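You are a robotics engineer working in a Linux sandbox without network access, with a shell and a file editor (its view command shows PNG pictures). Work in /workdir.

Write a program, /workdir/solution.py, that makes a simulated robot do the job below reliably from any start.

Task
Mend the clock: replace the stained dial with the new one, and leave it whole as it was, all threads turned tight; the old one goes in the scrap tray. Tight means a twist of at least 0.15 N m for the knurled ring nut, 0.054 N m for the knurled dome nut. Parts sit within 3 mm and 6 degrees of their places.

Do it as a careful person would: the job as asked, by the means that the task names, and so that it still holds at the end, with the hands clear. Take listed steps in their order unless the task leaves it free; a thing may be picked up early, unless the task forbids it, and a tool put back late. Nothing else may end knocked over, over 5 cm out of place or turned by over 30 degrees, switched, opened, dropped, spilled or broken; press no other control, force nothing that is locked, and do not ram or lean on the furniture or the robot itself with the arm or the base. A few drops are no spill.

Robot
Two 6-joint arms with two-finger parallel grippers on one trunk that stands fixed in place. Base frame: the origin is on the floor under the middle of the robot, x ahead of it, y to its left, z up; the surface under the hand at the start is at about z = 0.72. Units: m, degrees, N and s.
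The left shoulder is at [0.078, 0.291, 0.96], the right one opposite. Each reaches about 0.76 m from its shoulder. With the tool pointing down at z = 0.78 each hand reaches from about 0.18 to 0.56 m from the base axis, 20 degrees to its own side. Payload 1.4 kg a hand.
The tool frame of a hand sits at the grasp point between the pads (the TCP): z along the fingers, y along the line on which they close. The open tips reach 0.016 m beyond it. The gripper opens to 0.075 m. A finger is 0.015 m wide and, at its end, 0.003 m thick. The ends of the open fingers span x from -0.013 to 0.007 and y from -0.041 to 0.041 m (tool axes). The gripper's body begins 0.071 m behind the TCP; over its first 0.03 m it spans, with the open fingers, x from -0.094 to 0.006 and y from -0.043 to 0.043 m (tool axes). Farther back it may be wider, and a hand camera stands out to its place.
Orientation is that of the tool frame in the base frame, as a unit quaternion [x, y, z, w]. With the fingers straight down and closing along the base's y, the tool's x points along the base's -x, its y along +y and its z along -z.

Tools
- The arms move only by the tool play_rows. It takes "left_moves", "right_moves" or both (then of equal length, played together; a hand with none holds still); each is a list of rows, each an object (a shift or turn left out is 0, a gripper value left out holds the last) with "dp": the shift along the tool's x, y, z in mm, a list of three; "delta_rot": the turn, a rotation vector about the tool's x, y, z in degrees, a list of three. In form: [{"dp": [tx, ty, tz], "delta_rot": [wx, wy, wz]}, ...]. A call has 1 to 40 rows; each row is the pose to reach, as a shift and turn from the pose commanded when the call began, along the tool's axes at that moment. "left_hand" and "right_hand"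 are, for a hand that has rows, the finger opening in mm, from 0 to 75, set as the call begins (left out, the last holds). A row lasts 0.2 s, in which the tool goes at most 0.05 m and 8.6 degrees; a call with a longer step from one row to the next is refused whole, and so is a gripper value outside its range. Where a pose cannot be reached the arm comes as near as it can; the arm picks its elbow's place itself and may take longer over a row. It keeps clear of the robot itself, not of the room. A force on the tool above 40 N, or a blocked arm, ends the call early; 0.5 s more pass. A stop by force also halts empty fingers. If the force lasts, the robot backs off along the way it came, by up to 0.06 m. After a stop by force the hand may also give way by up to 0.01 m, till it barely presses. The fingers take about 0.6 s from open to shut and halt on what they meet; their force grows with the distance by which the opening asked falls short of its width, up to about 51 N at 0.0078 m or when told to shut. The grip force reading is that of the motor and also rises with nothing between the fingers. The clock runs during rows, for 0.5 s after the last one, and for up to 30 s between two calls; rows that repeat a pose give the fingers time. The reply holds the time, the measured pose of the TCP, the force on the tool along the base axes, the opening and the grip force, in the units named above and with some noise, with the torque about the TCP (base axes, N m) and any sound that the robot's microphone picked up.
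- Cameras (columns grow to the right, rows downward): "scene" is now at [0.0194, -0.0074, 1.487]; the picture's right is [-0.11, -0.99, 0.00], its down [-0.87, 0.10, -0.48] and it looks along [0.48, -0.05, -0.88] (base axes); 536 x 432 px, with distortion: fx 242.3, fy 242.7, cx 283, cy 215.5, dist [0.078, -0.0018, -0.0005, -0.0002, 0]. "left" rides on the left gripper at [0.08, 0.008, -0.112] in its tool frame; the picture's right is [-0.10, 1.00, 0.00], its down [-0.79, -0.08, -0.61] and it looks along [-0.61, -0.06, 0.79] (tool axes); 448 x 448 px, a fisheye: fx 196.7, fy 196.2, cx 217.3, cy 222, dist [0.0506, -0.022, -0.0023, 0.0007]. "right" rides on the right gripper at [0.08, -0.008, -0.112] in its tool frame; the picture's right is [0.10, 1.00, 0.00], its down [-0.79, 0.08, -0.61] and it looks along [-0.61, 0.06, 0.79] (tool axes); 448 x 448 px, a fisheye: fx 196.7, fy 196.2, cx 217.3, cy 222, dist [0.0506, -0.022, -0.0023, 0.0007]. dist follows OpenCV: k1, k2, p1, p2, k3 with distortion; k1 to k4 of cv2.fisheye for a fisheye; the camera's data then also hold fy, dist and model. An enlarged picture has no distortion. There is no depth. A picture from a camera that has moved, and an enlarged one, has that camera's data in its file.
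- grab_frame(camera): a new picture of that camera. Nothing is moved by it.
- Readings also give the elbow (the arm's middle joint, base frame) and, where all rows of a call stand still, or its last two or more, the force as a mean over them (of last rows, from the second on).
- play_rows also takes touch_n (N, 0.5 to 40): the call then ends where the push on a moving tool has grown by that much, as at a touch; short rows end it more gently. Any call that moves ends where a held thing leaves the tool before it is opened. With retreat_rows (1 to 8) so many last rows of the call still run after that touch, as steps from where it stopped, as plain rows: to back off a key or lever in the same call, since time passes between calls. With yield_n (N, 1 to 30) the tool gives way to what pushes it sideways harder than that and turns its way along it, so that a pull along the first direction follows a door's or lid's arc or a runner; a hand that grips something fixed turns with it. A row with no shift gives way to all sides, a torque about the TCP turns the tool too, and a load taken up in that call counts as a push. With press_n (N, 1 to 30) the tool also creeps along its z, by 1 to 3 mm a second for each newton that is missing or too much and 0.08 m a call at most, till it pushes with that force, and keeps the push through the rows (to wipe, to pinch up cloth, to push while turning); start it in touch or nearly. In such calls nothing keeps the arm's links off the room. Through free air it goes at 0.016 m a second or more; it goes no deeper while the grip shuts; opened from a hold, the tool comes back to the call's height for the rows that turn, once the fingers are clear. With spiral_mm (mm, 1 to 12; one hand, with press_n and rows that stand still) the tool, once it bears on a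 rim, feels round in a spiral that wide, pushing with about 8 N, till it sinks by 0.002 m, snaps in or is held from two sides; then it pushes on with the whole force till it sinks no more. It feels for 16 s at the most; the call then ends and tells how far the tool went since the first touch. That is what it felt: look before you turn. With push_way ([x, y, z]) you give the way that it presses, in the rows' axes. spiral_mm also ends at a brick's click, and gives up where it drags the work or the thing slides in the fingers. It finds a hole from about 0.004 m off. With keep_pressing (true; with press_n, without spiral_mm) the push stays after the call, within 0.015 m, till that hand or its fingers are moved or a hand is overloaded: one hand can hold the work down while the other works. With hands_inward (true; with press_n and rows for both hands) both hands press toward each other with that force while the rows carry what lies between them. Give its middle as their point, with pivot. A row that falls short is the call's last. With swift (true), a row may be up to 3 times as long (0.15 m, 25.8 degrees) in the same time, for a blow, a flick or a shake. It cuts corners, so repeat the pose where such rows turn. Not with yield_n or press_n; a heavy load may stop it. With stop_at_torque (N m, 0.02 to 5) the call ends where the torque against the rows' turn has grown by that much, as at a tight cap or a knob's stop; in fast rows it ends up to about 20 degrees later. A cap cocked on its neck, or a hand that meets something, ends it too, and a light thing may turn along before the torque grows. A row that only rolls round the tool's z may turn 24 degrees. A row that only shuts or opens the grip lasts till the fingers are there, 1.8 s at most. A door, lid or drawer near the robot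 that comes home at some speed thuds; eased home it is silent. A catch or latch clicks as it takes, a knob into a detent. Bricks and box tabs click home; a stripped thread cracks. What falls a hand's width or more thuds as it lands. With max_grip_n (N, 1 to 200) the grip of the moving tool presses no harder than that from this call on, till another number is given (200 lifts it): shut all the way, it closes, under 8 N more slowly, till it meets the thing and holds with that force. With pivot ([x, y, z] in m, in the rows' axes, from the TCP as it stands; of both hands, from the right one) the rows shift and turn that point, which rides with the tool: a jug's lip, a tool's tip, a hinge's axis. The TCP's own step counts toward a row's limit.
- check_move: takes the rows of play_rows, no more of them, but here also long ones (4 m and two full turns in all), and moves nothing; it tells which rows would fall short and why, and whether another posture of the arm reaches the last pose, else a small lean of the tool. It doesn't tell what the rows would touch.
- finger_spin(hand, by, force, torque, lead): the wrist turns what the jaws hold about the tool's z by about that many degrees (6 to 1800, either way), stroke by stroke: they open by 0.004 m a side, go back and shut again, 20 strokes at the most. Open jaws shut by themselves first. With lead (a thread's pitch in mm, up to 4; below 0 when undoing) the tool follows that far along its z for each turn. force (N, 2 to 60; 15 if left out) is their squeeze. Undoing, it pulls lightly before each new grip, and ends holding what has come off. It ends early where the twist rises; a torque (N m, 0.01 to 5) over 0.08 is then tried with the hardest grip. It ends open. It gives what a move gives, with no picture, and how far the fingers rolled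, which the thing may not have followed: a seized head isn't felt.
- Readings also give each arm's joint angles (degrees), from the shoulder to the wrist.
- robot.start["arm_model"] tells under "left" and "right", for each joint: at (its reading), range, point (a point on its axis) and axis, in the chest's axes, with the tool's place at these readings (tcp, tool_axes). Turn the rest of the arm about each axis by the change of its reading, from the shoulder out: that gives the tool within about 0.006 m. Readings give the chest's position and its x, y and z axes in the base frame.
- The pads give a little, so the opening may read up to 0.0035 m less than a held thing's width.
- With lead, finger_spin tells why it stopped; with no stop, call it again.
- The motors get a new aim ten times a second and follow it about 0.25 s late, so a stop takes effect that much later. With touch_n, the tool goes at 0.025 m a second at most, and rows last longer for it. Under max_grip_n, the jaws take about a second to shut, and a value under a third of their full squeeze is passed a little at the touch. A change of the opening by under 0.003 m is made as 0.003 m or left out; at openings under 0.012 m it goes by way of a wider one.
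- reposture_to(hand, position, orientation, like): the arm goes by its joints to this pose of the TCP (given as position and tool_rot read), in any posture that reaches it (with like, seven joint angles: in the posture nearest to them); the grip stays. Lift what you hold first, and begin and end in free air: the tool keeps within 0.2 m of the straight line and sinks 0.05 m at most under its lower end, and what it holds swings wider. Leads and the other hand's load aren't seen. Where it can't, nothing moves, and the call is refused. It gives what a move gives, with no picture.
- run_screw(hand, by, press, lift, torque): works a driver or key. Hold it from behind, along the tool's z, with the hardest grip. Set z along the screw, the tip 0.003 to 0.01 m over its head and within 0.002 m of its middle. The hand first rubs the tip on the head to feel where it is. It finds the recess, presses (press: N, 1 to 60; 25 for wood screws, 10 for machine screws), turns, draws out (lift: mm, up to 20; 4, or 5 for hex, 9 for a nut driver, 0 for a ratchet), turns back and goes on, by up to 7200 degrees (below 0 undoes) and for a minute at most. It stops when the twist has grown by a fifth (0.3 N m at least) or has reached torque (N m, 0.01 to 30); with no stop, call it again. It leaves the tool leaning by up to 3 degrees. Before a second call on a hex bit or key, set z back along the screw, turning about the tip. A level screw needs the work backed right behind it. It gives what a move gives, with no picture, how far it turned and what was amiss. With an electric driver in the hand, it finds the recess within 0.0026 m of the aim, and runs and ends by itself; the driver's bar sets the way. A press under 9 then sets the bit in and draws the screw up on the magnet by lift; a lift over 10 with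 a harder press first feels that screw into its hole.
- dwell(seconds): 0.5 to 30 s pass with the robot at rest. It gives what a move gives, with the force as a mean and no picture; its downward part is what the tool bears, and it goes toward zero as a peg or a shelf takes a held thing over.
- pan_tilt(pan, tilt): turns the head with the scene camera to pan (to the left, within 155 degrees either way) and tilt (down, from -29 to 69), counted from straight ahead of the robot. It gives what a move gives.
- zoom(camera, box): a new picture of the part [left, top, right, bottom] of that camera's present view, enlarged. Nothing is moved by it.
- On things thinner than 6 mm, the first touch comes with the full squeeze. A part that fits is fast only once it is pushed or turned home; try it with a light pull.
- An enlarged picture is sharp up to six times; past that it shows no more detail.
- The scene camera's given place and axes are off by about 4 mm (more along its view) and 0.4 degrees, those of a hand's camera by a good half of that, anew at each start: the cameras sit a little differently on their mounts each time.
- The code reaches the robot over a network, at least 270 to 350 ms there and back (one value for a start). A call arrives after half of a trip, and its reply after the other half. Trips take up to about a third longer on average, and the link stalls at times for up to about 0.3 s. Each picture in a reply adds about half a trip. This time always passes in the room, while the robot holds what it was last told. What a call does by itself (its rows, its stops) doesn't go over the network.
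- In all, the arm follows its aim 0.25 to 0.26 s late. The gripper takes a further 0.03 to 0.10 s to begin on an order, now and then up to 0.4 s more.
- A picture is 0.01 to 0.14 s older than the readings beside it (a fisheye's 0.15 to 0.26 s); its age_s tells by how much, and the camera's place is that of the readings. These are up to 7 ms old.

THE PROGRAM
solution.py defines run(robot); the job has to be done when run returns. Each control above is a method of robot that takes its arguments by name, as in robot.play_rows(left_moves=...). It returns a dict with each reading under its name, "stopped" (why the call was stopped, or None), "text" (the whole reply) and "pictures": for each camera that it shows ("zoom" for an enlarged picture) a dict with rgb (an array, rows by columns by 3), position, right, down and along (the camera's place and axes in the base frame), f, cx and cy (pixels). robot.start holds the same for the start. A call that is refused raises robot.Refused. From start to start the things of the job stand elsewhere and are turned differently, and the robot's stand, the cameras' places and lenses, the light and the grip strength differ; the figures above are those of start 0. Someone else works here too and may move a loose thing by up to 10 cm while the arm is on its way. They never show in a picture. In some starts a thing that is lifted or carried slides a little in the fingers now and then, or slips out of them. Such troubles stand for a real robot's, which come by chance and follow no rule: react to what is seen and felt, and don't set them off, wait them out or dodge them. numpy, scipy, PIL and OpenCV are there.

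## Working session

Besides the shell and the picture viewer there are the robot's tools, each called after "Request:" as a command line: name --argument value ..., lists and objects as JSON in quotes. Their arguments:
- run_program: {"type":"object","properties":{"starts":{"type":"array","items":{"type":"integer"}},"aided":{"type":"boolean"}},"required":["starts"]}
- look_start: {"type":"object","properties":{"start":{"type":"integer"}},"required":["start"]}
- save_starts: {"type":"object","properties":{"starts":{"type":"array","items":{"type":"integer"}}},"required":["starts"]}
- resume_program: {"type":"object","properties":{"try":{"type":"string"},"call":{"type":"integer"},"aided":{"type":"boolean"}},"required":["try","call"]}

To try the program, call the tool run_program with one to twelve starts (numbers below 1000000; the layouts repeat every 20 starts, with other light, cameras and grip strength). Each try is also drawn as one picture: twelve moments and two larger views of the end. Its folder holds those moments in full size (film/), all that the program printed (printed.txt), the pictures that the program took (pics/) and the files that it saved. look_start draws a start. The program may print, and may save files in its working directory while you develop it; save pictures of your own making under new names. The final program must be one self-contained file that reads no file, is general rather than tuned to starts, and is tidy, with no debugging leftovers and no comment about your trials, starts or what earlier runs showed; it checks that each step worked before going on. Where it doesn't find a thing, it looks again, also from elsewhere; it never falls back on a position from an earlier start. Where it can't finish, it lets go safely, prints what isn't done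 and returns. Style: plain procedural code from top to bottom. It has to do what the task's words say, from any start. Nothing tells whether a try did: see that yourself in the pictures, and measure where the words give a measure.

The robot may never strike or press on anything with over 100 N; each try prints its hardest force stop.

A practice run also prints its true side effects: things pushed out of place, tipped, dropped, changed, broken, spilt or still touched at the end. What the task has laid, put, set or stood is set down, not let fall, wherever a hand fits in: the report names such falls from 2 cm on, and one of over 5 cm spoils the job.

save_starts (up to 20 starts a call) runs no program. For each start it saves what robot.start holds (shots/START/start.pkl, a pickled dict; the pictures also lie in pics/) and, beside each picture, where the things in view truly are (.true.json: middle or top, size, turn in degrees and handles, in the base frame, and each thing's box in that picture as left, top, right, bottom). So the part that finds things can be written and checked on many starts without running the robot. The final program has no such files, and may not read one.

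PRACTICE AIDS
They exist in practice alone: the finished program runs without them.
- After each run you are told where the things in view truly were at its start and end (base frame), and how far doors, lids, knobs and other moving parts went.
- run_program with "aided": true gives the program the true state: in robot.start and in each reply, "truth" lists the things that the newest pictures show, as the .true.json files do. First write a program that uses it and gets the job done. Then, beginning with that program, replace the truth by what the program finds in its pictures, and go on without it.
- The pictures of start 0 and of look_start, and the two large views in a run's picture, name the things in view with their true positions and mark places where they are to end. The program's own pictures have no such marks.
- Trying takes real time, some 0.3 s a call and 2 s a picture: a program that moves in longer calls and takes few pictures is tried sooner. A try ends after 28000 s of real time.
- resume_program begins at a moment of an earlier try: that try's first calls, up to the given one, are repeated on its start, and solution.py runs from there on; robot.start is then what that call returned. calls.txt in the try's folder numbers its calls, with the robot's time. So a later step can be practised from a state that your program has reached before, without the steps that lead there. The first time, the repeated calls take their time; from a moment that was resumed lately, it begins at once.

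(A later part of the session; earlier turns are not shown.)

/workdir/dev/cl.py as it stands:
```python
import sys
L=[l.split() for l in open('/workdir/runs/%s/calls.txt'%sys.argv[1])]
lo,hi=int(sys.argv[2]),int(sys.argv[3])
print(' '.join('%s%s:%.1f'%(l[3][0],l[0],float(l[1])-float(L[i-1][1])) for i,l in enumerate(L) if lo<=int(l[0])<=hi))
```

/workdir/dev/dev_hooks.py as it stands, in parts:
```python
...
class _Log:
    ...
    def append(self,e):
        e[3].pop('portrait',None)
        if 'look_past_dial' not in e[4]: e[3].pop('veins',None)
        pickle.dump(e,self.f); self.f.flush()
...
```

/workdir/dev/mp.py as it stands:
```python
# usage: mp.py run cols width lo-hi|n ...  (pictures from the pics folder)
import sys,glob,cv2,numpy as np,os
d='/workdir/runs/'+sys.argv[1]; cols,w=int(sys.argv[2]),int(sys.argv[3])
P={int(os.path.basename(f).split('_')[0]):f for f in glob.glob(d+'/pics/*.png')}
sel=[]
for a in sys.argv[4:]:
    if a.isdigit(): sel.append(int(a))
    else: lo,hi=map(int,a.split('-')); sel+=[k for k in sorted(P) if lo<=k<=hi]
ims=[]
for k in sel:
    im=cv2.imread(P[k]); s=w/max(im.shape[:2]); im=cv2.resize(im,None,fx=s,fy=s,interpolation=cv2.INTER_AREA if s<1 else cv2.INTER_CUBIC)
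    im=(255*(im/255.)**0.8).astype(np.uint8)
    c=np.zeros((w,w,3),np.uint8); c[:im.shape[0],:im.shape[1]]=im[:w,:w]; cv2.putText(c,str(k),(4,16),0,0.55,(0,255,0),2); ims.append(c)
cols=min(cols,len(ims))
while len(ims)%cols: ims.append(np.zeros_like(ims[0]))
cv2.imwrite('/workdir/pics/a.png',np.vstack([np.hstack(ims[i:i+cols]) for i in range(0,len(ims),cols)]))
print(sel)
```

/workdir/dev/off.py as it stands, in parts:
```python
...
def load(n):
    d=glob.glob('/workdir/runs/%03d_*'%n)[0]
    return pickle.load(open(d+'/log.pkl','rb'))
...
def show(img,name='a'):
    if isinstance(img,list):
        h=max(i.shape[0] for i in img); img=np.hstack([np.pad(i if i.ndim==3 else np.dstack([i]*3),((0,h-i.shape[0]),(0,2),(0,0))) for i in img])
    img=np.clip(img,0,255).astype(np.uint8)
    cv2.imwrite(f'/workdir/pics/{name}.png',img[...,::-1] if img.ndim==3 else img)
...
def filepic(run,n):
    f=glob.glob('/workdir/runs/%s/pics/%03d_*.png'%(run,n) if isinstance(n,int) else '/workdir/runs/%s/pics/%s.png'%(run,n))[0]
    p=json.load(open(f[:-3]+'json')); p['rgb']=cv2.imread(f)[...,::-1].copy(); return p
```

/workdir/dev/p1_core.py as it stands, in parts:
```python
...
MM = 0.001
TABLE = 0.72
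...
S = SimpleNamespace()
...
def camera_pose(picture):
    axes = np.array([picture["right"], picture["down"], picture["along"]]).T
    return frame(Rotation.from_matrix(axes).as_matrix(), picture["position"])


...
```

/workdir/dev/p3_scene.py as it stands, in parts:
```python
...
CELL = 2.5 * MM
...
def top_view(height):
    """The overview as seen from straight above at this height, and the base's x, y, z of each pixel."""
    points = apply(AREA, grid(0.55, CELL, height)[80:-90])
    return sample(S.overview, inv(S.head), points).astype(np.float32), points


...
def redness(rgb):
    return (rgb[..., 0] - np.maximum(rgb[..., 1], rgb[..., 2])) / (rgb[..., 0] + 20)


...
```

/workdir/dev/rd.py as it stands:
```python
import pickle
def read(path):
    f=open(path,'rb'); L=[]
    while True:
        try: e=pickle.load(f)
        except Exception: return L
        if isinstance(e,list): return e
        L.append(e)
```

Request:
run_program --starts '[312,313,314,315,316,317,318,319,320,323,329,330]'

```text
start 312: the program ran to its end; ended at 1451 s after 641 calls; force stops 0; side effects: none; picture: runs/050_start312/film.png
truly, at the start (base frame, m): new dial middle [0.578, 0.222, 0.727], turned 133.0 degrees; knurled ring nut middle [0.42, -0.04, 0.757], turned -90.0 degrees; hour hand middle [0.432, -0.04, 0.765], turned -90.0 degrees; minute hand middle [0.439, -0.04, 0.774], turned -90.0 degrees; knurled dome nut middle [0.42, -0.04, 0.784], turned -90.0 degrees; stained dial middle [0.42, -0.04, 0.757], turned -90.0 degrees; scrap tray top [0.49, -0.3, 0.724], turned -90.0 degrees; scrap tray middle [0.49, -0.3, 0.734], turned -90.0 degrees; onyx clock case middle [0.414, -0.04, 0.752], turned -90.0 degrees; round gem middle [0.42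, -0.51, 0.726], turned -90.0 degrees; rose attar vial middle [0.41, 0.445, 0.75], turned -78.0 degrees; drop gem middle [0.348, -0.579, 0.726], turned 60.0 degrees; leaflet middle [0.779, -0.099, 0.853], turned -87.0 degrees; small round gem middle [0.42, -0.58, 0.726], turned -90.0 degrees
truly, at the end (base frame, m): new dial middle [0.42, -0.041, 0.757], turned -91.0 degrees; knurled ring nut middle [0.42, -0.04, 0.757], turned 6.0 degrees; hour hand middle [0.431, -0.04, 0.765], turned -90.0 degrees; minute hand middle [0.439, -0.04, 0.774], turned -90.0 degrees; knurled dome nut middle [0.42, -0.04, 0.784], turned 8.0 degrees; stained dial middle [0.506, -0.298, 0.731], turned -180.0 degrees; scrap tray top [0.49, -0.3, 0.724], turned -90.0 degrees; khus attar vial middle [0.36, 0.525, 0.75], turned -55.0 degrees; rose attar vial middle [0.41, 0.445, 0.75], turned -78.0 degrees; round gem middle [0.42, -0.51, 0.726], turned -90.0 degrees; drop gem middle [0.348, -0.579, 0.726], turned 60.0 degrees; small round gem middle [0.42, -0.58, 0.726], turned -90.0 degrees; scrap tray middle [0.49, -0.3, 0.734], turned -90.0 degrees; jasmine attar vial middle [0.49, 0.525, 0.75], turned -110.0 degrees; square gem middle [0.49, -0.58, 0.726], turned -110.0 degrees; attar gift stand middle [0.44, 0.705, 0.732], turned -90.0 degrees
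Done: find the things.
Done: take the dome nut off.
Done: take the minute hand off.
Done: take the hour hand off.
Done: take the ring nut off.
Done: scrap the stained dial.
Done: fit the new dial.
Done: look it over.
The ring nut took 0.30 N m beyond the wrist's friction; 0.15 are asked.
Done: put the ring nut back.
Done: put the hour hand back.
Done: put the minute hand back.
The dome nut took 0.13 N m beyond the wrist's friction; 0.054 are asked.
Done: put the dome nut back.
Done: clear the hands.

start 313: the program ran to its end; ended at 1613 s after 707 calls; force stops 0; side effects: none; picture: runs/050_start313/film.png
truly, at the start (base frame, m): new dial middle [0.459, 0.29, 0.727], turned 125.0 degrees; knurled ring nut middle [0.42, -0.04, 0.757], turned -90.0 degrees; hour hand middle [0.432, -0.04, 0.765], turned -90.0 degrees; knurled dome nut middle [0.42, -0.04, 0.784], turned -90.0 degrees; stained dial middle [0.42, -0.04, 0.757], turned -90.0 degrees; scrap tray top [0.49, -0.3, 0.724], turned -90.0 degrees; onyx clock case middle [0.414, -0.04, 0.752], turned -90.0 degrees; scrap tray middle [0.49, -0.3, 0.734], turned -90.0 degrees; rose attar vial middle [0.41, 0.445, 0.75], turned -78.0 degrees
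truly, at the end (base frame, m): new dial middle [0.42, -0.04, 0.757], turned -89.0 degrees; knurled ring nut middle [0.42, -0.04, 0.757], turned 14.0 degrees; hour hand middle [0.431, -0.04, 0.765], turned -87.0 degrees; minute hand middle [0.439, -0.04, 0.774], turned -89.0 degrees; knurled dome nut middle [0.42, -0.04, 0.784], turned 11.0 degrees; stained dial middle [0.508, -0.299, 0.731], turned -90.0 degrees; scrap tray top [0.49, -0.3, 0.724], turned -90.0 degrees; khus attar vial middle [0.36, 0.525, 0.75], turned -55.0 degrees; rose attar vial middle [0.41, 0.445, 0.75], turned -78.0 degrees; round gem middle [0.42, -0.51, 0.726], turned -90.0 degrees; drop gem middle [0.348, -0.579, 0.726], turned 60.0 degrees; small round gem middle [0.42, -0.58, 0.726], turned -90.0 degrees; scrap tray middle [0.49, -0.3, 0.734], turned -90.0 degrees; jasmine attar vial middle [0.49, 0.525, 0.75], turned -110.0 degrees; square gem middle [0.49, -0.58, 0.726], turned -110.0 degrees; attar gift stand middle [0.44, 0.705, 0.732], turned -90.0 degrees
Done: find the things.
Done: take the dome nut off.
Done: take the minute hand off.
Done: take the hour hand off.
Done: take the ring nut off.
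Done: scrap the stained dial.
Done: fit the new dial.
Done: look it over.
The ring nut took 0.27 N m beyond the wrist's friction; 0.15 are asked.
Done: put the ring nut back.
Mishap: the hole does not find the shaft.
Done: put the hour hand back.
Done: put the minute hand back.
The dome nut took 0.12 N m beyond the wrist's friction; 0.054 are asked.
Done: put the dome nut back.
Done: clear the hands.

start 314: the program ran to its end; ended at 1478 s after 687 calls; force stops 0; side effects: none; picture: runs/050_start314/film.png
truly, at the start (base frame, m): new dial middle [0.615, 0.016, 0.727], turned -5.0 degrees; stained dial middle [0.47, -0.14, 0.757], turned -90.0 degrees; scrap tray top [0.54, -0.4, 0.724], turned -90.0 degrees; onyx clock case middle [0.464, -0.14, 0.752], turned -90.0 degrees; scrap tray middle [0.54, -0.4, 0.734], turned -90.0 degrees; rose attar vial middle [0.46, 0.345, 0.75], turned -78.0 degrees; round gem middle [0.47, -0.61, 0.726], turned -90.0 degrees
truly, at the end (base frame, m): new dial middle [0.471, -0.139, 0.757], turned -89.0 degrees; knurled ring nut middle [0.47, -0.14, 0.757], turned -61.0 degrees; hour hand middle [0.482, -0.139, 0.765], turned -88.0 degrees; minute hand middle [0.49, -0.139, 0.774], turned -88.0 degrees; knurled dome nut middle [0.47, -0.14, 0.784], turned -58.0 degrees; stained dial middle [0.547, -0.396, 0.731], turned -90.0 degrees; scrap tray top [0.54, -0.4, 0.724], turned -90.0 degrees; khus attar vial middle [0.41, 0.425, 0.75], turned -55.0 degrees; rose attar vial middle [0.46, 0.345, 0.75], turned -78.0 degrees; jasmine attar vial middle [0.54, 0.425, 0.75], turned -110.0 degrees; scrap tray middle [0.54, -0.4, 0.734], turned -90.0 degrees; attar gift stand middle [0.49, 0.605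, 0.732], turned -90.0 degrees; drop gem middle [0.398, -0.679, 0.726], turned 60.0 degrees; onyx clock case middle [0.464, -0.14, 0.752], turned -90.0 degrees; small round gem middle [0.47, -0.68, 0.726], turned -90.0 degrees; square gem middle [0.54, -0.68, 0.726], turned -110.0 degrees
Done: find the things.
Done: take the dome nut off.
Done: take the minute hand off.
Done: take the hour hand off.
Done: take the ring nut off.
Done: scrap the stained dial.
Done: fit the new dial.
Done: look it over.
The ring nut took 0.27 N m beyond the wrist's friction; 0.15 are asked.
Done: put the ring nut back.
Done: put the hour hand back.
Done: put the minute hand back.
The dome nut took 0.15 N m beyond the wrist's friction; 0.054 are asked.
Done: put the dome nut back.
Done: clear the hands.

start 315: the program ran to its end; ended at 1458 s after 659 calls; force stops 0; side effects: none; picture: runs/050_start315/film.png
truly, at the start (base frame, m): new dial middle [0.518, 0.187, 0.727], turned 176.0 degrees; knurled ring nut middle [0.42, -0.04, 0.757], turned -90.0 degrees; hour hand middle [0.432, -0.04, 0.765], turned -90.0 degrees; minute hand middle [0.439, -0.04, 0.774], turned -90.0 degrees; knurled dome nut middle [0.42, -0.04, 0.784], turned -90.0 degrees; stained dial middle [0.42, -0.04, 0.757], turned -90.0 degrees; scrap tray top [0.49, -0.3, 0.724], turned -90.0 degrees; onyx clock case middle [0.414, -0.04, 0.752], turned -90.0 degrees; scrap tray middle [0.49, -0.3, 0.734], turned -90.0 degrees; round gem middle [0.42, -0.51, 0.726], turned -90.0 degrees; drop gem middle [0.348, -0.579, 0.726], turned 60.0 degrees; small round gem middle [0.42, -0.58, 0.726], turned -90.0 degrees
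truly, at the end (base frame, m): new dial middle [0.42, -0.04, 0.757], turned -89.0 degrees; knurled ring nut middle [0.42, -0.04, 0.757], turned -50.0 degrees; hour hand middle [0.431, -0.04, 0.765], turned -88.0 degrees; minute hand middle [0.439, -0.04, 0.774], turned -88.0 degrees; knurled dome nut middle [0.42, -0.04, 0.784], turned -53.0 degrees; stained dial middle [0.5, -0.3, 0.731], turned -180.0 degrees; scrap tray top [0.49, -0.3, 0.724], turned -90.0 degrees; rose attar vial middle [0.41, 0.445, 0.75], turned -78.0 degrees; khus attar vial middle [0.36, 0.525, 0.75], turned -55.0 degrees; round gem middle [0.42, -0.51, 0.726], turned -90.0 degrees; drop gem middle [0.348, -0.579, 0.726], turned 60.0 degrees; small round gem middle [0.42, -0.58, 0.726], turned -90.0 degrees; scrap tray middle [0.49, -0.3, 0.734], turned -90.0 degrees; jasmine attar vial middle [0.49, 0.525, 0.75], turned -110.0 degrees; square gem middle [0.49, -0.58, 0.726], turned -110.0 degrees; attar gift stand middle [0.44, 0.705, 0.732], turned -90.0 degrees
Done: find the things.
Done: take the dome nut off.
Done: take the minute hand off.
Done: take the hour hand off.
Done: take the ring nut off.
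Done: scrap the stained dial.
Done: fit the new dial.
Done: look it over.
The ring nut took 0.33 N m beyond the wrist's friction; 0.15 are asked.
Done: put the ring nut back.
Done: put the hour hand back.
Done: put the minute hand back.
The dome nut took 0.09 N m beyond the wrist's friction; 0.054 are asked.
Done: put the dome nut back.
Done: clear the hands.

start 316: the program ran to its end; ended at 1430 s after 649 calls; force stops 0; side effects: none; picture: runs/050_start316/film.png
truly, at the start (base frame, m): new dial middle [0.425, 0.152, 0.727], turned 112.0 degrees; knurled ring nut middle [0.37, -0.09, 0.757], turned -90.0 degrees; hour hand middle [0.382, -0.09, 0.765], turned -90.0 degrees; minute hand middle [0.389, -0.09, 0.774], turned -90.0 degrees; knurled dome nut middle [0.37, -0.09, 0.784], turned -90.0 degrees; stained dial middle [0.37, -0.09, 0.757], turned -90.0 degrees; scrap tray top [0.44, -0.35, 0.724], turned -90.0 degrees; onyx clock case middle [0.364, -0.09, 0.752], turned -90.0 degrees; scrap tray middle [0.44, -0.35, 0.734], turned -90.0 degrees; leaflet middle [0.65, 0.008, 0.853], turned -98.0 degrees; rose attar vial middle [0.36, 0.395, 0.75], turned -78.0 degrees; round gem middle [0.37, -0.56, 0.726], turned -90.0 degrees
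truly, at the end (base frame, m): new dial middle [0.37, -0.091, 0.757], turned -90.0 degrees; knurled ring nut middle [0.369, -0.09, 0.757], turned -49.0 degrees; hour hand middle [0.381, -0.09, 0.765], turned -90.0 degrees; minute hand middle [0.389, -0.091, 0.774], turned -91.0 degrees; knurled dome nut middle [0.369, -0.09, 0.784], turned -54.0 degrees; stained dial middle [0.449, -0.344, 0.731], turned 0.0 degrees; scrap tray top [0.44, -0.35, 0.724], turned -90.0 degrees; khus attar vial middle [0.31, 0.475, 0.75], turned -55.0 degrees; rose attar vial middle [0.36, 0.395, 0.75], turned -78.0 degrees; scrap tray middle [0.44, -0.35, 0.734], turned -90.0 degrees; round gem middle [0.37, -0.56, 0.726], turned -90.0 degrees; jasmine attar vial middle [0.44, 0.475, 0.75], turned -110.0 degrees; drop gem middle [0.298, -0.629, 0.726], turned 60.0 degrees; small round gem middle [0.37, -0.63, 0.726], turned -90.0 degrees; square gem middle [0.44, -0.63, 0.726], turned -110.0 degrees; attar gift stand middle [0.39, 0.655, 0.732], turned -90.0 degrees
Done: find the things.
Done: take the dome nut off.
Done: take the minute hand off.
Done: take the hour hand off.
Done: take the ring nut off.
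Mishap: stopped in row 7 (right hand): the held thing left the tool; the commanded pose is now the measured one.
Done: scrap the stained dial.
Done: fit the new dial.
Done: look it over.
The ring nut took 0.25 N m beyond the wrist's friction; 0.15 are asked.
Done: put the ring nut back.
Done: put the hour hand back.
Done: put the minute hand back.
The dome nut took 0.12 N m beyond the wrist's friction; 0.054 are asked.
Done: put the dome nut back.
Done: clear the hands.

start 317: the program ran to its end; ended at 1443 s after 612 calls; force stops 0; side effects: none; picture: runs/050_start317/film.png
truly, at the start (base frame, m): new dial middle [0.553, 0.216, 0.727], turned 87.0 degrees; knurled ring nut middle [0.47, 0.06, 0.757], turned -90.0 degrees; stained dial middle [0.47, 0.06, 0.757], turned -90.0 degrees; scrap tray top [0.54, -0.2, 0.724], turned -90.0 degrees; onyx clock case middle [0.464, 0.06, 0.752], turned -90.0 degrees; scrap tray middle [0.54, -0.2, 0.734], turned -90.0 degrees
truly, at the end (base frame, m): new dial middle [0.467, 0.062, 0.757], turned -89.0 degrees; knurled ring nut middle [0.467, 0.063, 0.757], turned -54.0 degrees; hour hand middle [0.478, 0.063, 0.765], turned -88.0 degrees; minute hand middle [0.486, 0.063, 0.774], turned -91.0 degrees; knurled dome nut middle [0.467, 0.063, 0.784], turned -55.0 degrees; stained dial middle [0.543, -0.191, 0.731], turned -89.0 degrees; scrap tray top [0.54, -0.2, 0.724], turned -90.0 degrees; drop gem middle [0.398, -0.479, 0.726], turned 60.0 degrees; round gem middle [0.47, -0.41, 0.726], turned -90.0 degrees; small round gem middle [0.47, -0.48, 0.726], turned -90.0 degrees; rose attar vial middle [0.46, 0.545, 0.75], turned -78.0 degrees; khus attar vial middle [0.41, 0.625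, 0.75], turned -55.0 degrees; square gem middle [0.54, -0.48, 0.726], turned -110.0 degrees; scrap tray middle [0.54, -0.2, 0.734], turned -90.0 degrees; necklace setting block middle [0.47, -0.68, 0.736], turned -90.0 degrees; jasmine attar vial middle [0.54, 0.625, 0.75], turned -110.0 degrees
Done: find the things.
Done: take the dome nut off.
Done: take the minute hand off.
Done: take the hour hand off.
Done: take the ring nut off.
Done: scrap the stained dial.
Done: fit the new dial.
Done: look it over.
The ring nut took 0.27 N m beyond the wrist's friction; 0.15 are asked.
Done: put the ring nut back.
Done: put the hour hand back.
Mishap: the minute hand is not where it was.
Done: put the minute hand back.
The dome nut took 0.16 N m beyond the wrist's friction; 0.054 are asked.
Done: put the dome nut back.
Done: clear the hands.

start 318: the program ran to its end; ended at 1428 s after 642 calls; force stops 0; side effects: none; picture: runs/050_start318/film.png
truly, at the start (base frame, m): new dial middle [0.375, 0.163, 0.727], turned -31.0 degrees; knurled ring nut middle [0.47, -0.04, 0.757], turned -90.0 degrees; hour hand middle [0.482, -0.04, 0.765], turned -90.0 degrees; knurled dome nut middle [0.47, -0.04, 0.784], turned -90.0 degrees; stained dial middle [0.47, -0.04, 0.757], turned -90.0 degrees; scrap tray top [0.54, -0.3, 0.724], turned -90.0 degrees; onyx clock case middle [0.464, -0.04, 0.752], turned -90.0 degrees; scrap tray middle [0.54, -0.3, 0.734], turned -90.0 degrees; round gem middle [0.47, -0.51, 0.726], turned -90.0 degrees; rose attar vial middle [0.46, 0.445, 0.75], turned -78.0 degrees; drop gem middle [0.398, -0.579, 0.726], turned 60.0 degrees; small round gem middle [0.47, -0.58, 0.726], turned -90.0 degrees
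truly, at the end (base frame, m): new dial middle [0.47, -0.041, 0.757], turned -90.0 degrees; knurled ring nut middle [0.47, -0.04, 0.757], turned -61.0 degrees; hour hand middle [0.481, -0.04, 0.765], turned -89.0 degrees; minute hand middle [0.489, -0.04, 0.774], turned -88.0 degrees; knurled dome nut middle [0.47, -0.04, 0.784], turned -52.0 degrees; stained dial middle [0.553, -0.299, 0.731], turned -179.0 degrees; scrap tray top [0.54, -0.3, 0.724], turned -90.0 degrees; khus attar vial middle [0.41, 0.525, 0.75], turned -55.0 degrees; rose attar vial middle [0.46, 0.445, 0.75], turned -78.0 degrees; drop gem middle [0.398, -0.579, 0.726], turned 60.0 degrees; round gem middle [0.47, -0.51, 0.726], turned -90.0 degrees; small round gem middle [0.47, -0.58, 0.726], turned -90.0 degrees; scrap tray middle [0.54, -0.3, 0.734], turned -90.0 degrees; jasmine attar vial middle [0.54, 0.525, 0.75], turned -110.0 degrees; square gem middle [0.54, -0.58, 0.726], turned -110.0 degrees; attar gift stand middle [0.49, 0.705, 0.732], turned -90.0 degrees
Done: find the things.
Done: take the dome nut off.
Done: take the minute hand off.
Done: take the hour hand off.
Done: take the ring nut off.
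Done: scrap the stained dial.
Done: fit the new dial.
Done: look it over.
The ring nut took 0.28 N m beyond the wrist's friction; 0.15 are asked.
Done: put the ring nut back.
Done: put the hour hand back.
Mishap: the minute hand is not where it was.
Done: put the minute hand back.
The dome nut took 0.12 N m beyond the wrist's friction; 0.054 are asked.
Done: put the dome nut back.
Done: clear the hands.

start 319: the program ran to its end; ended at 1330 s after 592 calls; force stops 0; side effects: none; picture: runs/050_start319/film.png
truly, at the start (base frame, m): new dial middle [0.38, 0.078, 0.727], turned -151.0 degrees; knurled ring nut middle [0.32, -0.14, 0.757], turned -90.0 degrees; hour hand middle [0.332, -0.14, 0.765], turned -90.0 degrees; minute hand middle [0.339, -0.14, 0.774], turned -90.0 degrees; knurled dome nut middle [0.32, -0.14, 0.784], turned -90.0 degrees; stained dial middle [0.32, -0.14, 0.757], turned -90.0 degrees; scrap tray top [0.39, -0.4, 0.724], turned -90.0 degrees; scrap tray middle [0.39, -0.4, 0.734], turned -90.0 degrees; onyx clock case middle [0.314, -0.14, 0.752], turned -90.0 degrees; round gem middle [0.32, -0.61, 0.726], turned -90.0 degrees; small round gem middle [0.32, -0.68, 0.726], turned -90.0 degrees; drop gem middle [0.248, -0.679, 0.726], turned 60.0 degrees; square gem middle [0.39, -0.68, 0.726], turned -110.0 degrees; rose attar vial middle [0.31, 0.345, 0.75], turned -78.0 degrees; leaflet middle [0.661, -0.154, 0.853], turned -96.0 degrees
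truly, at the end (base frame, m): new dial middle [0.319, -0.141, 0.757], turned -90.0 degrees; knurled ring nut middle [0.319, -0.141, 0.757], turned 66.0 degrees; hour hand middle [0.331, -0.141, 0.765], turned -90.0 degrees; minute hand middle [0.338, -0.141, 0.774], turned -89.0 degrees; knurled dome nut middle [0.319, -0.141, 0.784], turned 70.0 degrees; stained dial middle [0.399, -0.399, 0.731], turned 0.0 degrees; scrap tray top [0.39, -0.4, 0.724], turned -90.0 degrees; khus attar vial middle [0.26, 0.425, 0.75], turned -55.0 degrees; rose attar vial middle [0.31, 0.345, 0.75], turned -78.0 degrees; jasmine attar vial middle [0.39, 0.425, 0.75], turned -110.0 degrees; scrap tray middle [0.39, -0.4, 0.734], turned -90.0 degrees; attar gift stand middle [0.34, 0.605, 0.732], turned -90.0 degrees; round gem middle [0.32, -0.61, 0.726], turned -90.0 degrees; onyx clock case middle [0.313, -0.141, 0.752], turned -90.0 degrees; drop gem middle [0.248, -0.679, 0.726], turned 60.0 degrees; small round gem middle [0.32, -0.68, 0.726], turned -90.0 degrees
Done: find the things.
Done: take the dome nut off.
Done: take the minute hand off.
Done: take the hour hand off.
Done: take the ring nut off.
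Mishap: the scrap tray is nowhere to be seen.
Mishap: the scrap tray is nowhere to be seen.
Mishap: the scrap tray is nowhere to be seen.
Mishap: the scrap tray is nowhere to be seen.
Mishap: the scrap tray is nowhere to be seen.
Done: scrap the stained dial.
Done: fit the new dial.
Done: look it over.
The ring nut took 0.30 N m beyond the wrist's friction; 0.15 are asked.
Done: put the ring nut back.
Done: put the hour hand back.
Done: put the minute hand back.
The dome nut took 0.10 N m beyond the wrist's friction; 0.054 are asked.
Done: put the dome nut back.
Done: clear the hands.

start 320: the program ran to its end; ended at 1636 s after 735 calls; force stops 0; side effects: none; picture: runs/050_start320/film.png
truly, at the start (base frame, m): new dial middle [0.619, 0.126, 0.727], turned -58.0 degrees; knurled ring nut middle [0.481, 0.028, 0.757], turned -135.0 degrees; hour hand middle [0.489, 0.02, 0.765], turned -135.0 degrees; minute hand middle [0.494, 0.015, 0.774], turned -135.0 degrees; knurled dome nut middle [0.481, 0.028, 0.784], turned -135.0 degrees; stained dial middle [0.481, 0.028, 0.757], turned -135.0 degrees; scrap tray top [0.346, -0.205, 0.724], turned -135.0 degrees; scrap tray middle [0.346, -0.205, 0.734], turned -135.0 degrees; onyx clock case middle [0.477, 0.032, 0.752], turned -135.0 degrees; round gem middle [0.148, -0.304, 0.726], turned -135.0 degrees; square gem middle [0.148, -0.403, 0.726], turned -155.0 degrees; leaflet middle [0.743, -0.093, 0.853], turned -135.0 degrees
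truly, at the end (base frame, m): new dial middle [0.479, 0.031, 0.757], turned -135.0 degrees; knurled ring nut middle [0.479, 0.03, 0.757], turned -106.0 degrees; hour hand middle [0.487, 0.022, 0.765], turned -135.0 degrees; minute hand middle [0.493, 0.016, 0.774], turned -135.0 degrees; knurled dome nut middle [0.479, 0.03, 0.784], turned -93.0 degrees; stained dial middle [0.345, -0.203, 0.731], turned 135.0 degrees; scrap tray top [0.346, -0.205, 0.724], turned -135.0 degrees; round gem middle [0.148, -0.304, 0.726], turned -135.0 degrees; scrap tray middle [0.346, -0.205, 0.734], turned -135.0 degrees; necklace setting block middle [-0.043, -0.495, 0.736], turned -135.0 degrees; leaflet middle [0.204, -0.742, 0.853], turned -135.0 degrees
Done: find the things.
Done: take the dome nut off.
Done: take the minute hand off.
Done: take the hour hand off.
Done: take the ring nut off.
Done: scrap the stained dial.
Done: fit the new dial.
Done: look it over.
The ring nut took 0.33 N m beyond the wrist's friction; 0.15 are asked.
Done: put the ring nut back.
Done: put the hour hand back.
Done: put the minute hand back.
The dome nut took 0.14 N m beyond the wrist's friction; 0.054 are asked.
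Done: put the dome nut back.
Done: clear the hands.

start 323: the program ran to its end; ended at 1426 s after 651 calls; force stops 0; side effects: none; picture: runs/050_start323/film.png
truly, at the start (base frame, m): new dial middle [0.397, 0.371, 0.727], turned -177.0 degrees; stained dial middle [0.47, 0.06, 0.757], turned -90.0 degrees; scrap tray top [0.54, -0.2, 0.724], turned -90.0 degrees; onyx clock case middle [0.464, 0.06, 0.752], turned -90.0 degrees; scrap tray middle [0.54, -0.2, 0.734], turned -90.0 degrees; round gem middle [0.47, -0.41, 0.726], turned -90.0 degrees; drop gem middle [0.398, -0.479, 0.726], turned 60.0 degrees
truly, at the end (base frame, m): new dial middle [0.471, 0.06, 0.757], turned -89.0 degrees; knurled ring nut middle [0.471, 0.06, 0.757], turned -54.0 degrees; hour hand middle [0.482, 0.06, 0.765], turned -89.0 degrees; minute hand middle [0.49, 0.06, 0.774], turned -89.0 degrees; knurled dome nut middle [0.471, 0.06, 0.784], turned -44.0 degrees; stained dial middle [0.551, -0.194, 0.731], turned -90.0 degrees; scrap tray top [0.54, -0.2, 0.724], turned -90.0 degrees; drop gem middle [0.398, -0.479, 0.726], turned 60.0 degrees; round gem middle [0.47, -0.41, 0.726], turned -90.0 degrees; small round gem middle [0.47, -0.48, 0.726], turned -90.0 degrees; rose attar vial middle [0.46, 0.545, 0.75], turned -78.0 degrees; khus attar vial middle [0.41, 0.625, 0.75], turned -55.0 degrees; square gem middle [0.54, -0.48, 0.726], turned -110.0 degrees; scrap tray middle [0.54, -0.2, 0.734], turned -90.0 degrees; necklace setting block middle [0.47, -0.68, 0.736], turned -90.0 degrees; jasmine attar vial middle [0.54, 0.625, 0.75], turned -110.0 degrees
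Done: find the things.
Done: take the dome nut off.
Done: take the minute hand off.
Done: take the hour hand off.
Done: take the ring nut off.
Done: scrap the stained dial.
Done: fit the new dial.
Done: look it over.
The ring nut took 0.35 N m beyond the wrist's friction; 0.15 are asked.
Done: put the ring nut back.
Done: put the hour hand back.
Done: put the minute hand back.
The dome nut took 0.15 N m beyond the wrist's friction; 0.054 are asked.
Done: put the dome nut back.
Done: clear the hands.

start 329: the program ran to its end; ended at 1437 s after 642 calls; force stops 0; side effects: none; picture: runs/050_start329/film.png
truly, at the start (base frame, m): new dial middle [0.434, 0.178, 0.727], turned -106.0 degrees; knurled ring nut middle [0.42, -0.04, 0.757], turned -90.0 degrees; stained dial middle [0.42, -0.04, 0.757], turned -90.0 degrees; scrap tray top [0.49, -0.3, 0.724], turned -90.0 degrees; onyx clock case middle [0.414, -0.04, 0.752], turned -90.0 degrees; scrap tray middle [0.49, -0.3, 0.734], turned -90.0 degrees
truly, at the end (base frame, m): new dial middle [0.42, -0.041, 0.757], turned -90.0 degrees; knurled ring nut middle [0.42, -0.04, 0.757], turned 11.0 degrees; hour hand middle [0.431, -0.04, 0.765], turned -91.0 degrees; minute hand middle [0.439, -0.04, 0.774], turned -90.0 degrees; knurled dome nut middle [0.42, -0.04, 0.784], turned 9.0 degrees; stained dial middle [0.499, -0.297, 0.731], turned -90.0 degrees; scrap tray top [0.49, -0.3, 0.724], turned -90.0 degrees; rose attar vial middle [0.41, 0.445, 0.75], turned -78.0 degrees; khus attar vial middle [0.36, 0.525, 0.75], turned -55.0 degrees; round gem middle [0.42, -0.51, 0.726], turned -90.0 degrees; drop gem middle [0.348, -0.579, 0.726], turned 60.0 degrees; small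 round gem middle [0.42, -0.58, 0.726], turned -90.0 degrees; jasmine attar vial middle [0.49, 0.525, 0.75], turned -110.0 degrees; scrap tray middle [0.49, -0.3, 0.734], turned -90.0 degrees; square gem middle [0.49, -0.58, 0.726], turned -110.0 degrees; attar gift stand middle [0.44, 0.705, 0.732], turned -90.0 degrees
Done: find the things.
Done: take the dome nut off.
Done: take the minute hand off.
Done: take the hour hand off.
Done: take the ring nut off.
Done: scrap the stained dial.
Done: fit the new dial.
Done: look it over.
The ring nut took 0.25 N m beyond the wrist's friction; 0.15 are asked.
Done: put the ring nut back.
Done: put the hour hand back.
Done: put the minute hand back.
The dome nut took 0.17 N m beyond the wrist's friction; 0.054 are asked.
Done: put the dome nut back.
Done: clear the hands.

start 330: the program ran to its end; ended at 1415 s after 603 calls; force stops 0; side effects: none; picture: runs/050_start330/film.png
truly, at the start (base frame, m): new dial middle [0.602, 0.169, 0.727], turned 18.0 degrees; stained dial middle [0.481, 0.028, 0.757], turned -135.0 degrees; scrap tray top [0.346, -0.205, 0.724], turned -135.0 degrees; scrap tray middle [0.346, -0.205, 0.734], turned -135.0 degrees; onyx clock case middle [0.477, 0.033, 0.752], turned -135.0 degrees; round gem middle [0.148, -0.304, 0.726], turned -135.0 degrees; leaflet middle [0.658, -0.258, 0.853], turned -146.0 degrees; square gem middle [0.148, -0.403, 0.726], turned -155.0 degrees
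truly, at the end (base frame, m): new dial middle [0.482, 0.028, 0.757], turned -135.0 degrees; knurled ring nut middle [0.481, 0.028, 0.757], turned 55.0 degrees; hour hand middle [0.489, 0.02, 0.765], turned -135.0 degrees; minute hand middle [0.495, 0.015, 0.774], turned -135.0 degrees; knurled dome nut middle [0.481, 0.028, 0.784], turned 53.0 degrees; stained dial middle [0.346, -0.208, 0.731], turned 135.0 degrees; scrap tray top [0.346, -0.205, 0.724], turned -135.0 degrees; round gem middle [0.148, -0.304, 0.726], turned -135.0 degrees; scrap tray middle [0.346, -0.205, 0.734], turned -135.0 degrees; necklace setting block middle [-0.042, -0.495, 0.736], turned -135.0 degrees; leaflet middle [0.204, -0.742, 0.853], turned -135.0 degrees; leaflet middle [0.658, -0.258, 0.853], turned -146.0 degrees
Done: find the things.
Done: take the dome nut off.
Done: take the minute hand off.
Done: take the hour hand off.
Done: take the ring nut off.
Done: scrap the stained dial.
Done: fit the new dial.
Done: look it over.
The ring nut took 0.33 N m beyond the wrist's friction; 0.15 are asked.
Done: put the ring nut back.
Done: put the hour hand back.
Done: put the minute hand back.
The dome nut took 0.18 N m beyond the wrist's friction; 0.054 are asked.
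Done: put the dome nut back.
Done: clear the hands.
```

```bash
cd /workdir; cat dev/off.py | head -40; ls runs/050_start319/pics | grep scene.png | tr '\n' ' '
```

```text
import glob,pickle,os
for f in sorted(glob.glob('/workdir/dev/p[0-9]_*.py')): exec(compile(open(f).read(),f,'exec'))
np.set_printoptions(precision=2, suppress=True, linewidth=200)
def load(n):
    d=glob.glob('/workdir/runs/%03d_*'%n)[0]
    return pickle.load(open(d+'/log.pkl','rb'))
def ent(L,n): return [e for e in L if e[3].get('n')==n][0]
def pic(e): return list(e[2]['pictures'].values())[0]
def show(img,name='a'):
    if isinstance(img,list):
        h=max(i.shape[0] for i in img); img=np.hstack([np.pad(i if i.ndim==3 else np.dstack([i]*3),((0,h-i.shape[0]),(0,2),(0,0))) for i in img])
    img=np.clip(img,0,255).astype(np.uint8)
    cv2.imwrite(f'/workdir/pics/{name}.png',img[...,::-1] if img.ndim==3 else img)
def gridlines(im,step):
    im=im.copy(); im[::step]=im[::step]*0.5+[0,127,0]; im[:,::step]=im[:,::step]*0.5+[0,127,0]; return im
from rd import read
def loadd(d): return read('/workdir/runs/'+d+'/log.pkl')
say=print
def overlay(picture,part,pose,half=0.03):
    cell=0.0002; m=outline(part,inv(pose)[:3,3],0,cell); h=len(m)//2
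    im=sample(picture,pose,grid(h*cell,cell)).astype(np.float32); im=255*(im/255)**0.7
    e=cv2.Canny((m*255).astype(np.uint8),50,100)>0; im[e]=[0,255,0]
    if part.blade: im=im[:h+70,h-90:h+90]
    return im
import json
def filepic(run,n):
    f=glob.glob('/workdir/runs/%s/pics/%03d_*.png'%(run,n) if isinstance(n,int) else '/workdir/runs/%s/pics/%s.png'%(run,n))[0]
    p=json.load(open(f[:-3]+'json')); p['rgb']=cv2.imread(f)[...,::-1].copy(); return p
000_scene.png 005_scene.png 008_scene.png 205_scene.png 207_scene.png 231_scene.png 233_scene.png 235_scene.png 237_scene.png 239_scene.png 245_scene.png 247_scene.png 249_scene.png 251_scene.png 253_scene.png 259_scene.png 261_scene.png 263_scene.png 265_scene.png 267_scene.png 273_scene.png 275_scene.png 277_scene.png 279_scene.png 281_scene.png 287_scene.png 289_scene.png 291_scene.png 293_scene.png 295_scene.png 301_scene.png 303_scene.png 305_scene.png 309_scene.png 354_scene.png 356_scene.png 
```

```bash
cd /workdir/dev; cat > t20.py <<'E'
from off import *
S.nearer=0
ims=[]
for n in (205,231,233,235,301):
    S.overview=filepic('050_start319',n); S.head=camera_pose(S.overview)
    view,points=top_view(TABLE+16*MM)
    red = cv2.morphologyEx((redness(view) > 0.45).astype(np.uint8), cv2.MORPH_OPEN, np.ones((3, 3)))
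    for outline_ in cv2.findContours(red, cv2.RETR_EXTERNAL, cv2.CHAIN_APPROX_NONE)[0]:
        (c,r),sides,a=cv2.minAreaRect(outline_)
        if max(sides)>20: print(n,np.array(sides)*CELL*1000,cv2.contourArea(outline_)/np.prod(sides),points[int(r),int(c)]*1000)
    sl=np.s_[90:220,320:441]
    ims.append(np.vstack([cv2.resize(view[sl],None,fx=2.4,fy=2.4),cv2.resize(np.dstack([red[sl]*255]*3),None,fx=2.4,fy=2.4)]))
show(ims)
E
python3 t20.py
```

```text
205 [177.5 175. ] 0.9301814891901942 [ 395.  -407.5  736. ]
231 [175.  177.5] 0.5058350100603621 [ 395.  -407.5  736. ]
233 [177.5 180. ] 0.518877151799687 [ 397.5 -407.5  736. ]
235 [175.  177.5] 0.4904426559356137 [ 392.5 -407.5  736. ]
301 [175. 180.] 0.5179563492063493 [ 395. -410.  736.]
```

View /workdir/pics/a.png

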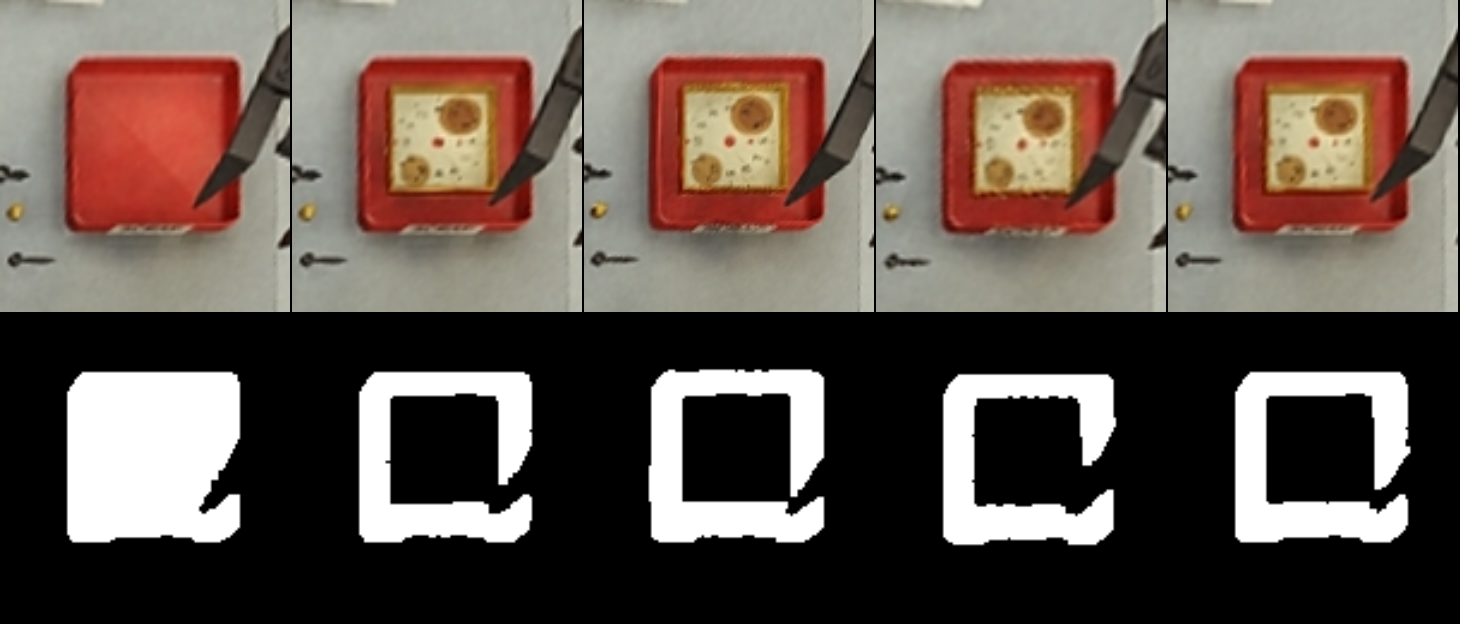

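```bash
cd /workdir; for s in 313 316 317 318; do python3 - <<E
import glob,json,os
out=[];al=[]
for f in sorted(glob.glob('runs/050_start$s/pics/*.json')):
    j=json.load(open(f)); b=int(os.path.basename(f).split('_')[0]); al.append(b)
    if j['position'][2]>1.3: out.append(b)
print($s,[(al[al.index(k)-3:al.index(k)],k) for k in out if k-1 not in out and k-2 not in out and k>20])
E
done
```

```text
313 [([256, 270, 282], 285), ([291, 293, 300], 311), ([323, 325, 332], 344), ([372, 373, 393], 395), ([532, 534, 536], 579)]
316 [([263, 275, 286], 290), ([294, 296, 298], 311), ([316, 318, 325], 336), ([353, 355, 363], 374), ([401, 402, 422], 424)]
317 [([242, 255, 267], 270), ([276, 278, 286], 298), ([323, 324, 341], 343), ([485, 488, 491], 498)]
318 [([285, 287, 299], 302), ([309, 311, 318], 330), ([357, 358, 379], 381), ([533, 536, 539], 546)]
```

View /workdir/runs/050_start319/pics/231_scene.png

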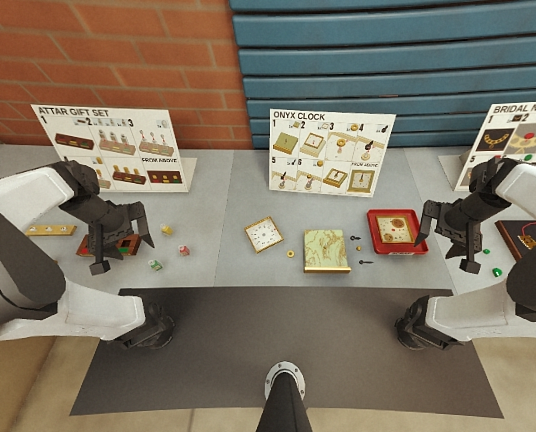

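```bash
cd /workdir; python3 dev/mp.py 050_start316 7 215 292 298 311-315; cp pics/a.png pics/r1.png; python3 dev/mp.py 050_start313 7 215 522-536; cp pics/a.png pics/r2.png; python3 dev/mp.py 050_start317 7 215 343 488 491 498; cp pics/a.png pics/r3.png;  python3 dev/mp.py 050_start318 7 215 381 536 539 546; cp pics/a.png pics/r4.png; python3 - <<'E'
import cv2,numpy as np
I=[cv2.imread('/workdir/pics/r%d.png'%i) for i in (1,2,3,4)]
w=max(i.shape[1] for i in I)
def crop(run,n):
    im=cv2.imread('/workdir/runs/%s/pics/%03d_scene.png'%(run,n))[165:272,175:335]; return cv2.resize(im,(322,215),interpolation=cv2.INTER_CUBIC)
I[2]=np.hstack([crop('050_start317',343),I[2][:,215:645],crop('050_start317',498)])
def crop2(run,n):
    im=cv2.imread('/workdir/runs/%s/pics/%03d_scene.png'%(run,n))[165:272,230:390]; return cv2.resize(im,(322,215),interpolation=cv2.INTER_CUBIC)
I[3]=np.hstack([crop2('050_start318',381),I[3][:,215:645],crop2('050_start318',546)])
cv2.imwrite('/workdir/pics/a.png',np.vstack([np.pad(i,((0,0),(0,w-i.shape[1]),(0,0))) for i in I]))
E
grep grab_frame runs/050_start313/calls.txt | awk '{printf $1" "}'; echo; grep grab_frame runs/050_start316/calls.txt | awk '{printf $1" "}'
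```

```text
[292, 298, 311, 312, 314]
[526, 531, 532, 534, 536]
[343, 488, 491, 498]
[381, 536, 539, 546]
4 6 243 245 268 273 299 348 350 524 526 527 
4 6 248 250 268 292 295 328 376 378 
```

View /workdir/pics/a.png

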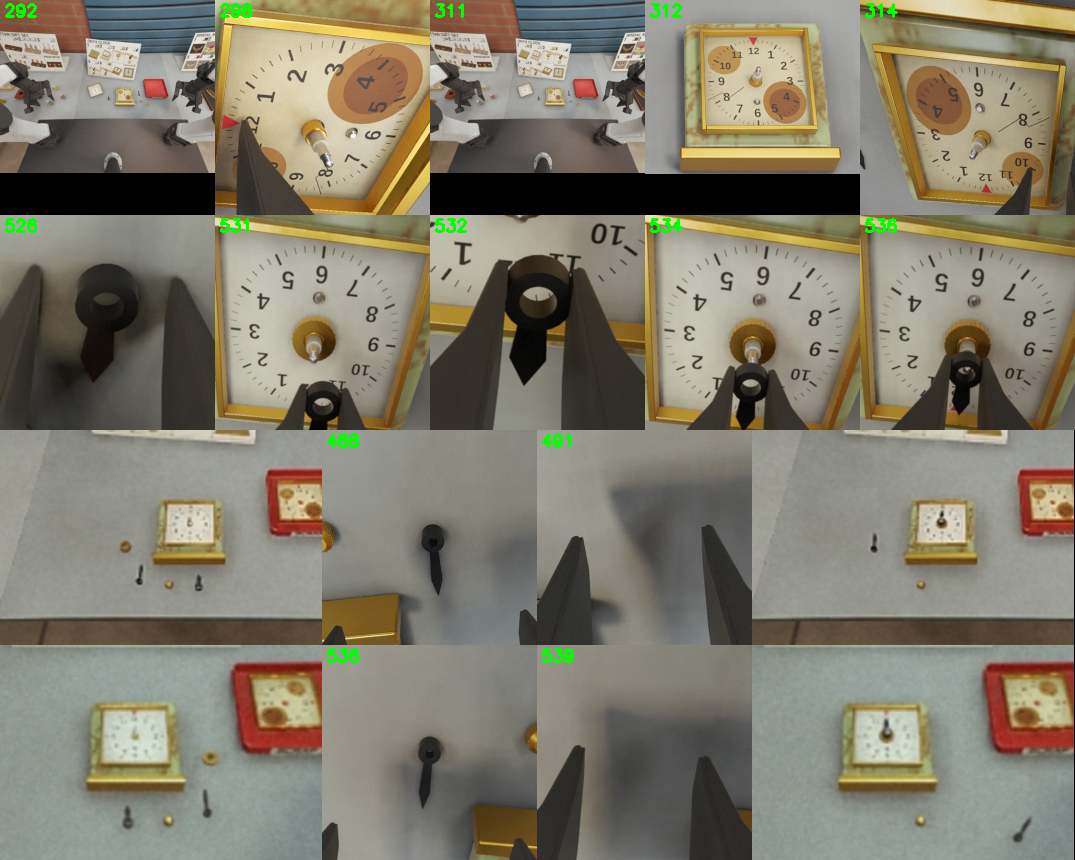

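```bash
cd /workdir; python3 dev/cl.py 050_start313 476 526; cat > solution.py <<'E'
def run(robot):
    print([l for l in robot.start['text'].splitlines() if l.startswith('right_')])
    for t in robot.start.get('truth',[]):
        if 'hour' in t['name']: print(t)
E
cd dev; cat > t21.py <<'E'
from off import *
S.nearer=0
rows=[];miss_=[];N=0
for f in sorted(glob.glob('/workdir/runs/0[345]*/pics/*_scene.png')):
    run=f.split('/')[3]; n=int(os.path.basename(f).split('_')[0])
    if n==0 or int(run[:3])<36: continue
    p=json.load(open(f[:-3]+'json')); p['rgb']=cv2.imread(f)[...,::-1].copy()
    S.overview=p; S.head=camera_pose(p); N+=1
    view,points=top_view(TABLE+16*MM); R=redness(view)
    red = cv2.morphologyEx((R > 0.45).astype(np.uint8), cv2.MORPH_OPEN, np.ones((3, 3)))
    k=0
    for o in cv2.findContours(red, cv2.RETR_EXTERNAL, cv2.CHAIN_APPROX_NONE)[0]:
        (c,r),sides,a=cv2.minAreaRect(o)
        if min(sides)*CELL>0.08:
            m=cv2.drawContours(np.zeros_like(red),[o],0,1,-1)*red>0
            rgb=np.median(view[m],axis=0)
            ok=all(0.15<s*CELL<0.21 for s in sides); k+=ok
            rows.append((ok,cv2.contourArea(cv2.convexHull(o))/np.prod(sides),np.median(R[m]),(rgb[1]-rgb[2])/rgb[0],min(sides)*CELL,max(sides)*CELL,run,n))
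    if k!=1: miss_.append((run,n,k))
print(N,miss_[:20])
for ok in (1,0):
    A=np.array([r[1:6] for r in rows if r[0]==ok]); print(ok,len(A))
    if len(A): print(np.percentile(A,[0,1,50,99,100],axis=0).round(3))
E
python3 t21.py
```

```text
p476:2.3 p477:2.5 z478:0.4 z479:0.9 p480:2.7 z481:0.3 p482:2.4 z483:0.5 p484:1.9 p485:1.5 p486:2.1 p487:2.5 p488:2.7 p489:3.1 p490:3.4 p491:3.8 p492:3.7 p493:3.7 p494:3.8 p495:4.1 p496:4.0 p497:4.2 p498:3.9 p499:4.1 p500:4.0 p501:3.9 p502:4.0 p503:4.2 p504:3.9 p505:3.9 p506:3.9 p507:3.7 p508:3.7 p509:2.1 p510:1.7 p511:2.9 p512:1.9 p513:2.3 p514:1.3 p515:2.0 p516:1.9 p517:1.9 p518:2.1 p519:1.9 p520:2.2 p521:2.1 p522:1.7 p523:3.4 g524:0.5 z525:0.8 g526:0.9
1303 []
1 1303
[[0.92 0.55 0.04 0.17 0.17]
 [0.93 0.57 0.04 0.17 0.17]
 [0.99 0.6  0.07 0.17 0.18]
 [0.99 0.64 0.1  0.18 0.2 ]
 [0.99 0.64 0.1  0.18 0.2 ]]
0 0
```

Request:
resume_program --try "050_start313" --call 509 --aided true

```text
start 313: the program ran to its end; ended at 1178 s after 0 calls; force stops 0; side effects: clock hour is still touched; picture: runs/051_start313/film.png
truly, at the start (base frame, m): new dial middle [0.459, 0.29, 0.727], turned 125.0 degrees; knurled ring nut middle [0.42, -0.04, 0.757], turned -90.0 degrees; hour hand middle [0.432, -0.04, 0.765], turned -90.0 degrees; knurled dome nut middle [0.42, -0.04, 0.784], turned -90.0 degrees; stained dial middle [0.42, -0.04, 0.757], turned -90.0 degrees; scrap tray top [0.49, -0.3, 0.724], turned -90.0 degrees; onyx clock case middle [0.414, -0.04, 0.752], turned -90.0 degrees; scrap tray middle [0.49, -0.3, 0.734], turned -90.0 degrees; rose attar vial middle [0.41, 0.445, 0.75], turned -78.0 degrees
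truly, at the end (base frame, m): new dial middle [0.42, -0.04, 0.757], turned -89.0 degrees; knurled ring nut middle [0.42, -0.04, 0.757], turned 14.0 degrees; hour hand middle [0.433, -0.039, 0.773], turned -88.0 degrees; minute hand middle [0.411, -0.168, 0.724], turned -90.0 degrees; knurled dome nut middle [0.328, -0.167, 0.726], turned -131.0 degrees; stained dial middle [0.508, -0.299, 0.731], turned -90.0 degrees; scrap tray top [0.49, -0.3, 0.724], turned -90.0 degrees; onyx clock case middle [0.414, -0.04, 0.752], turned -90.0 degrees; khus attar vial middle [0.36, 0.525, 0.75], turned -55.0 degrees; rose attar vial middle [0.41, 0.445, 0.75], turned -78.0 degrees; scrap tray middle [0.49, -0.3, 0.734], turned -90.0 degrees; jasmine attar vial middle [0.49, 0.525, 0.75], turned -110.0 degrees; leaflet middle [0.739, -0.128, 0.853], turned -101.0 degrees; attar gift stand middle [0.44, 0.705, 0.732], turned -90.0 degrees
['right_position: [0.4184, -0.0291, 0.7868]', 'right_tool_rot: [-0.054, 0.998, 0.027, 0.023]', 'right_force: [3.5, 1.6, 3.5]', 'right_torque: [-0.01, 0.08, 0.03]', 'right_finger_gap: 0.0148', 'right_grip_force: 45.3', 'right_joint angles: [34.0, 54.2, 0.0, 69.3, 52.6, 88.8, 27.9]', 'right_elbow: [0.254, -0.1691, 1.1138]']
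{'name': 'hour hand', 'centre': [0.433, -0.039, 0.773], 'size': [0.016, 0.039, 0.008], 'yaw': -88.0, 'tilt': 1, 'foot_top_z': [0.769, 0.778]}
```

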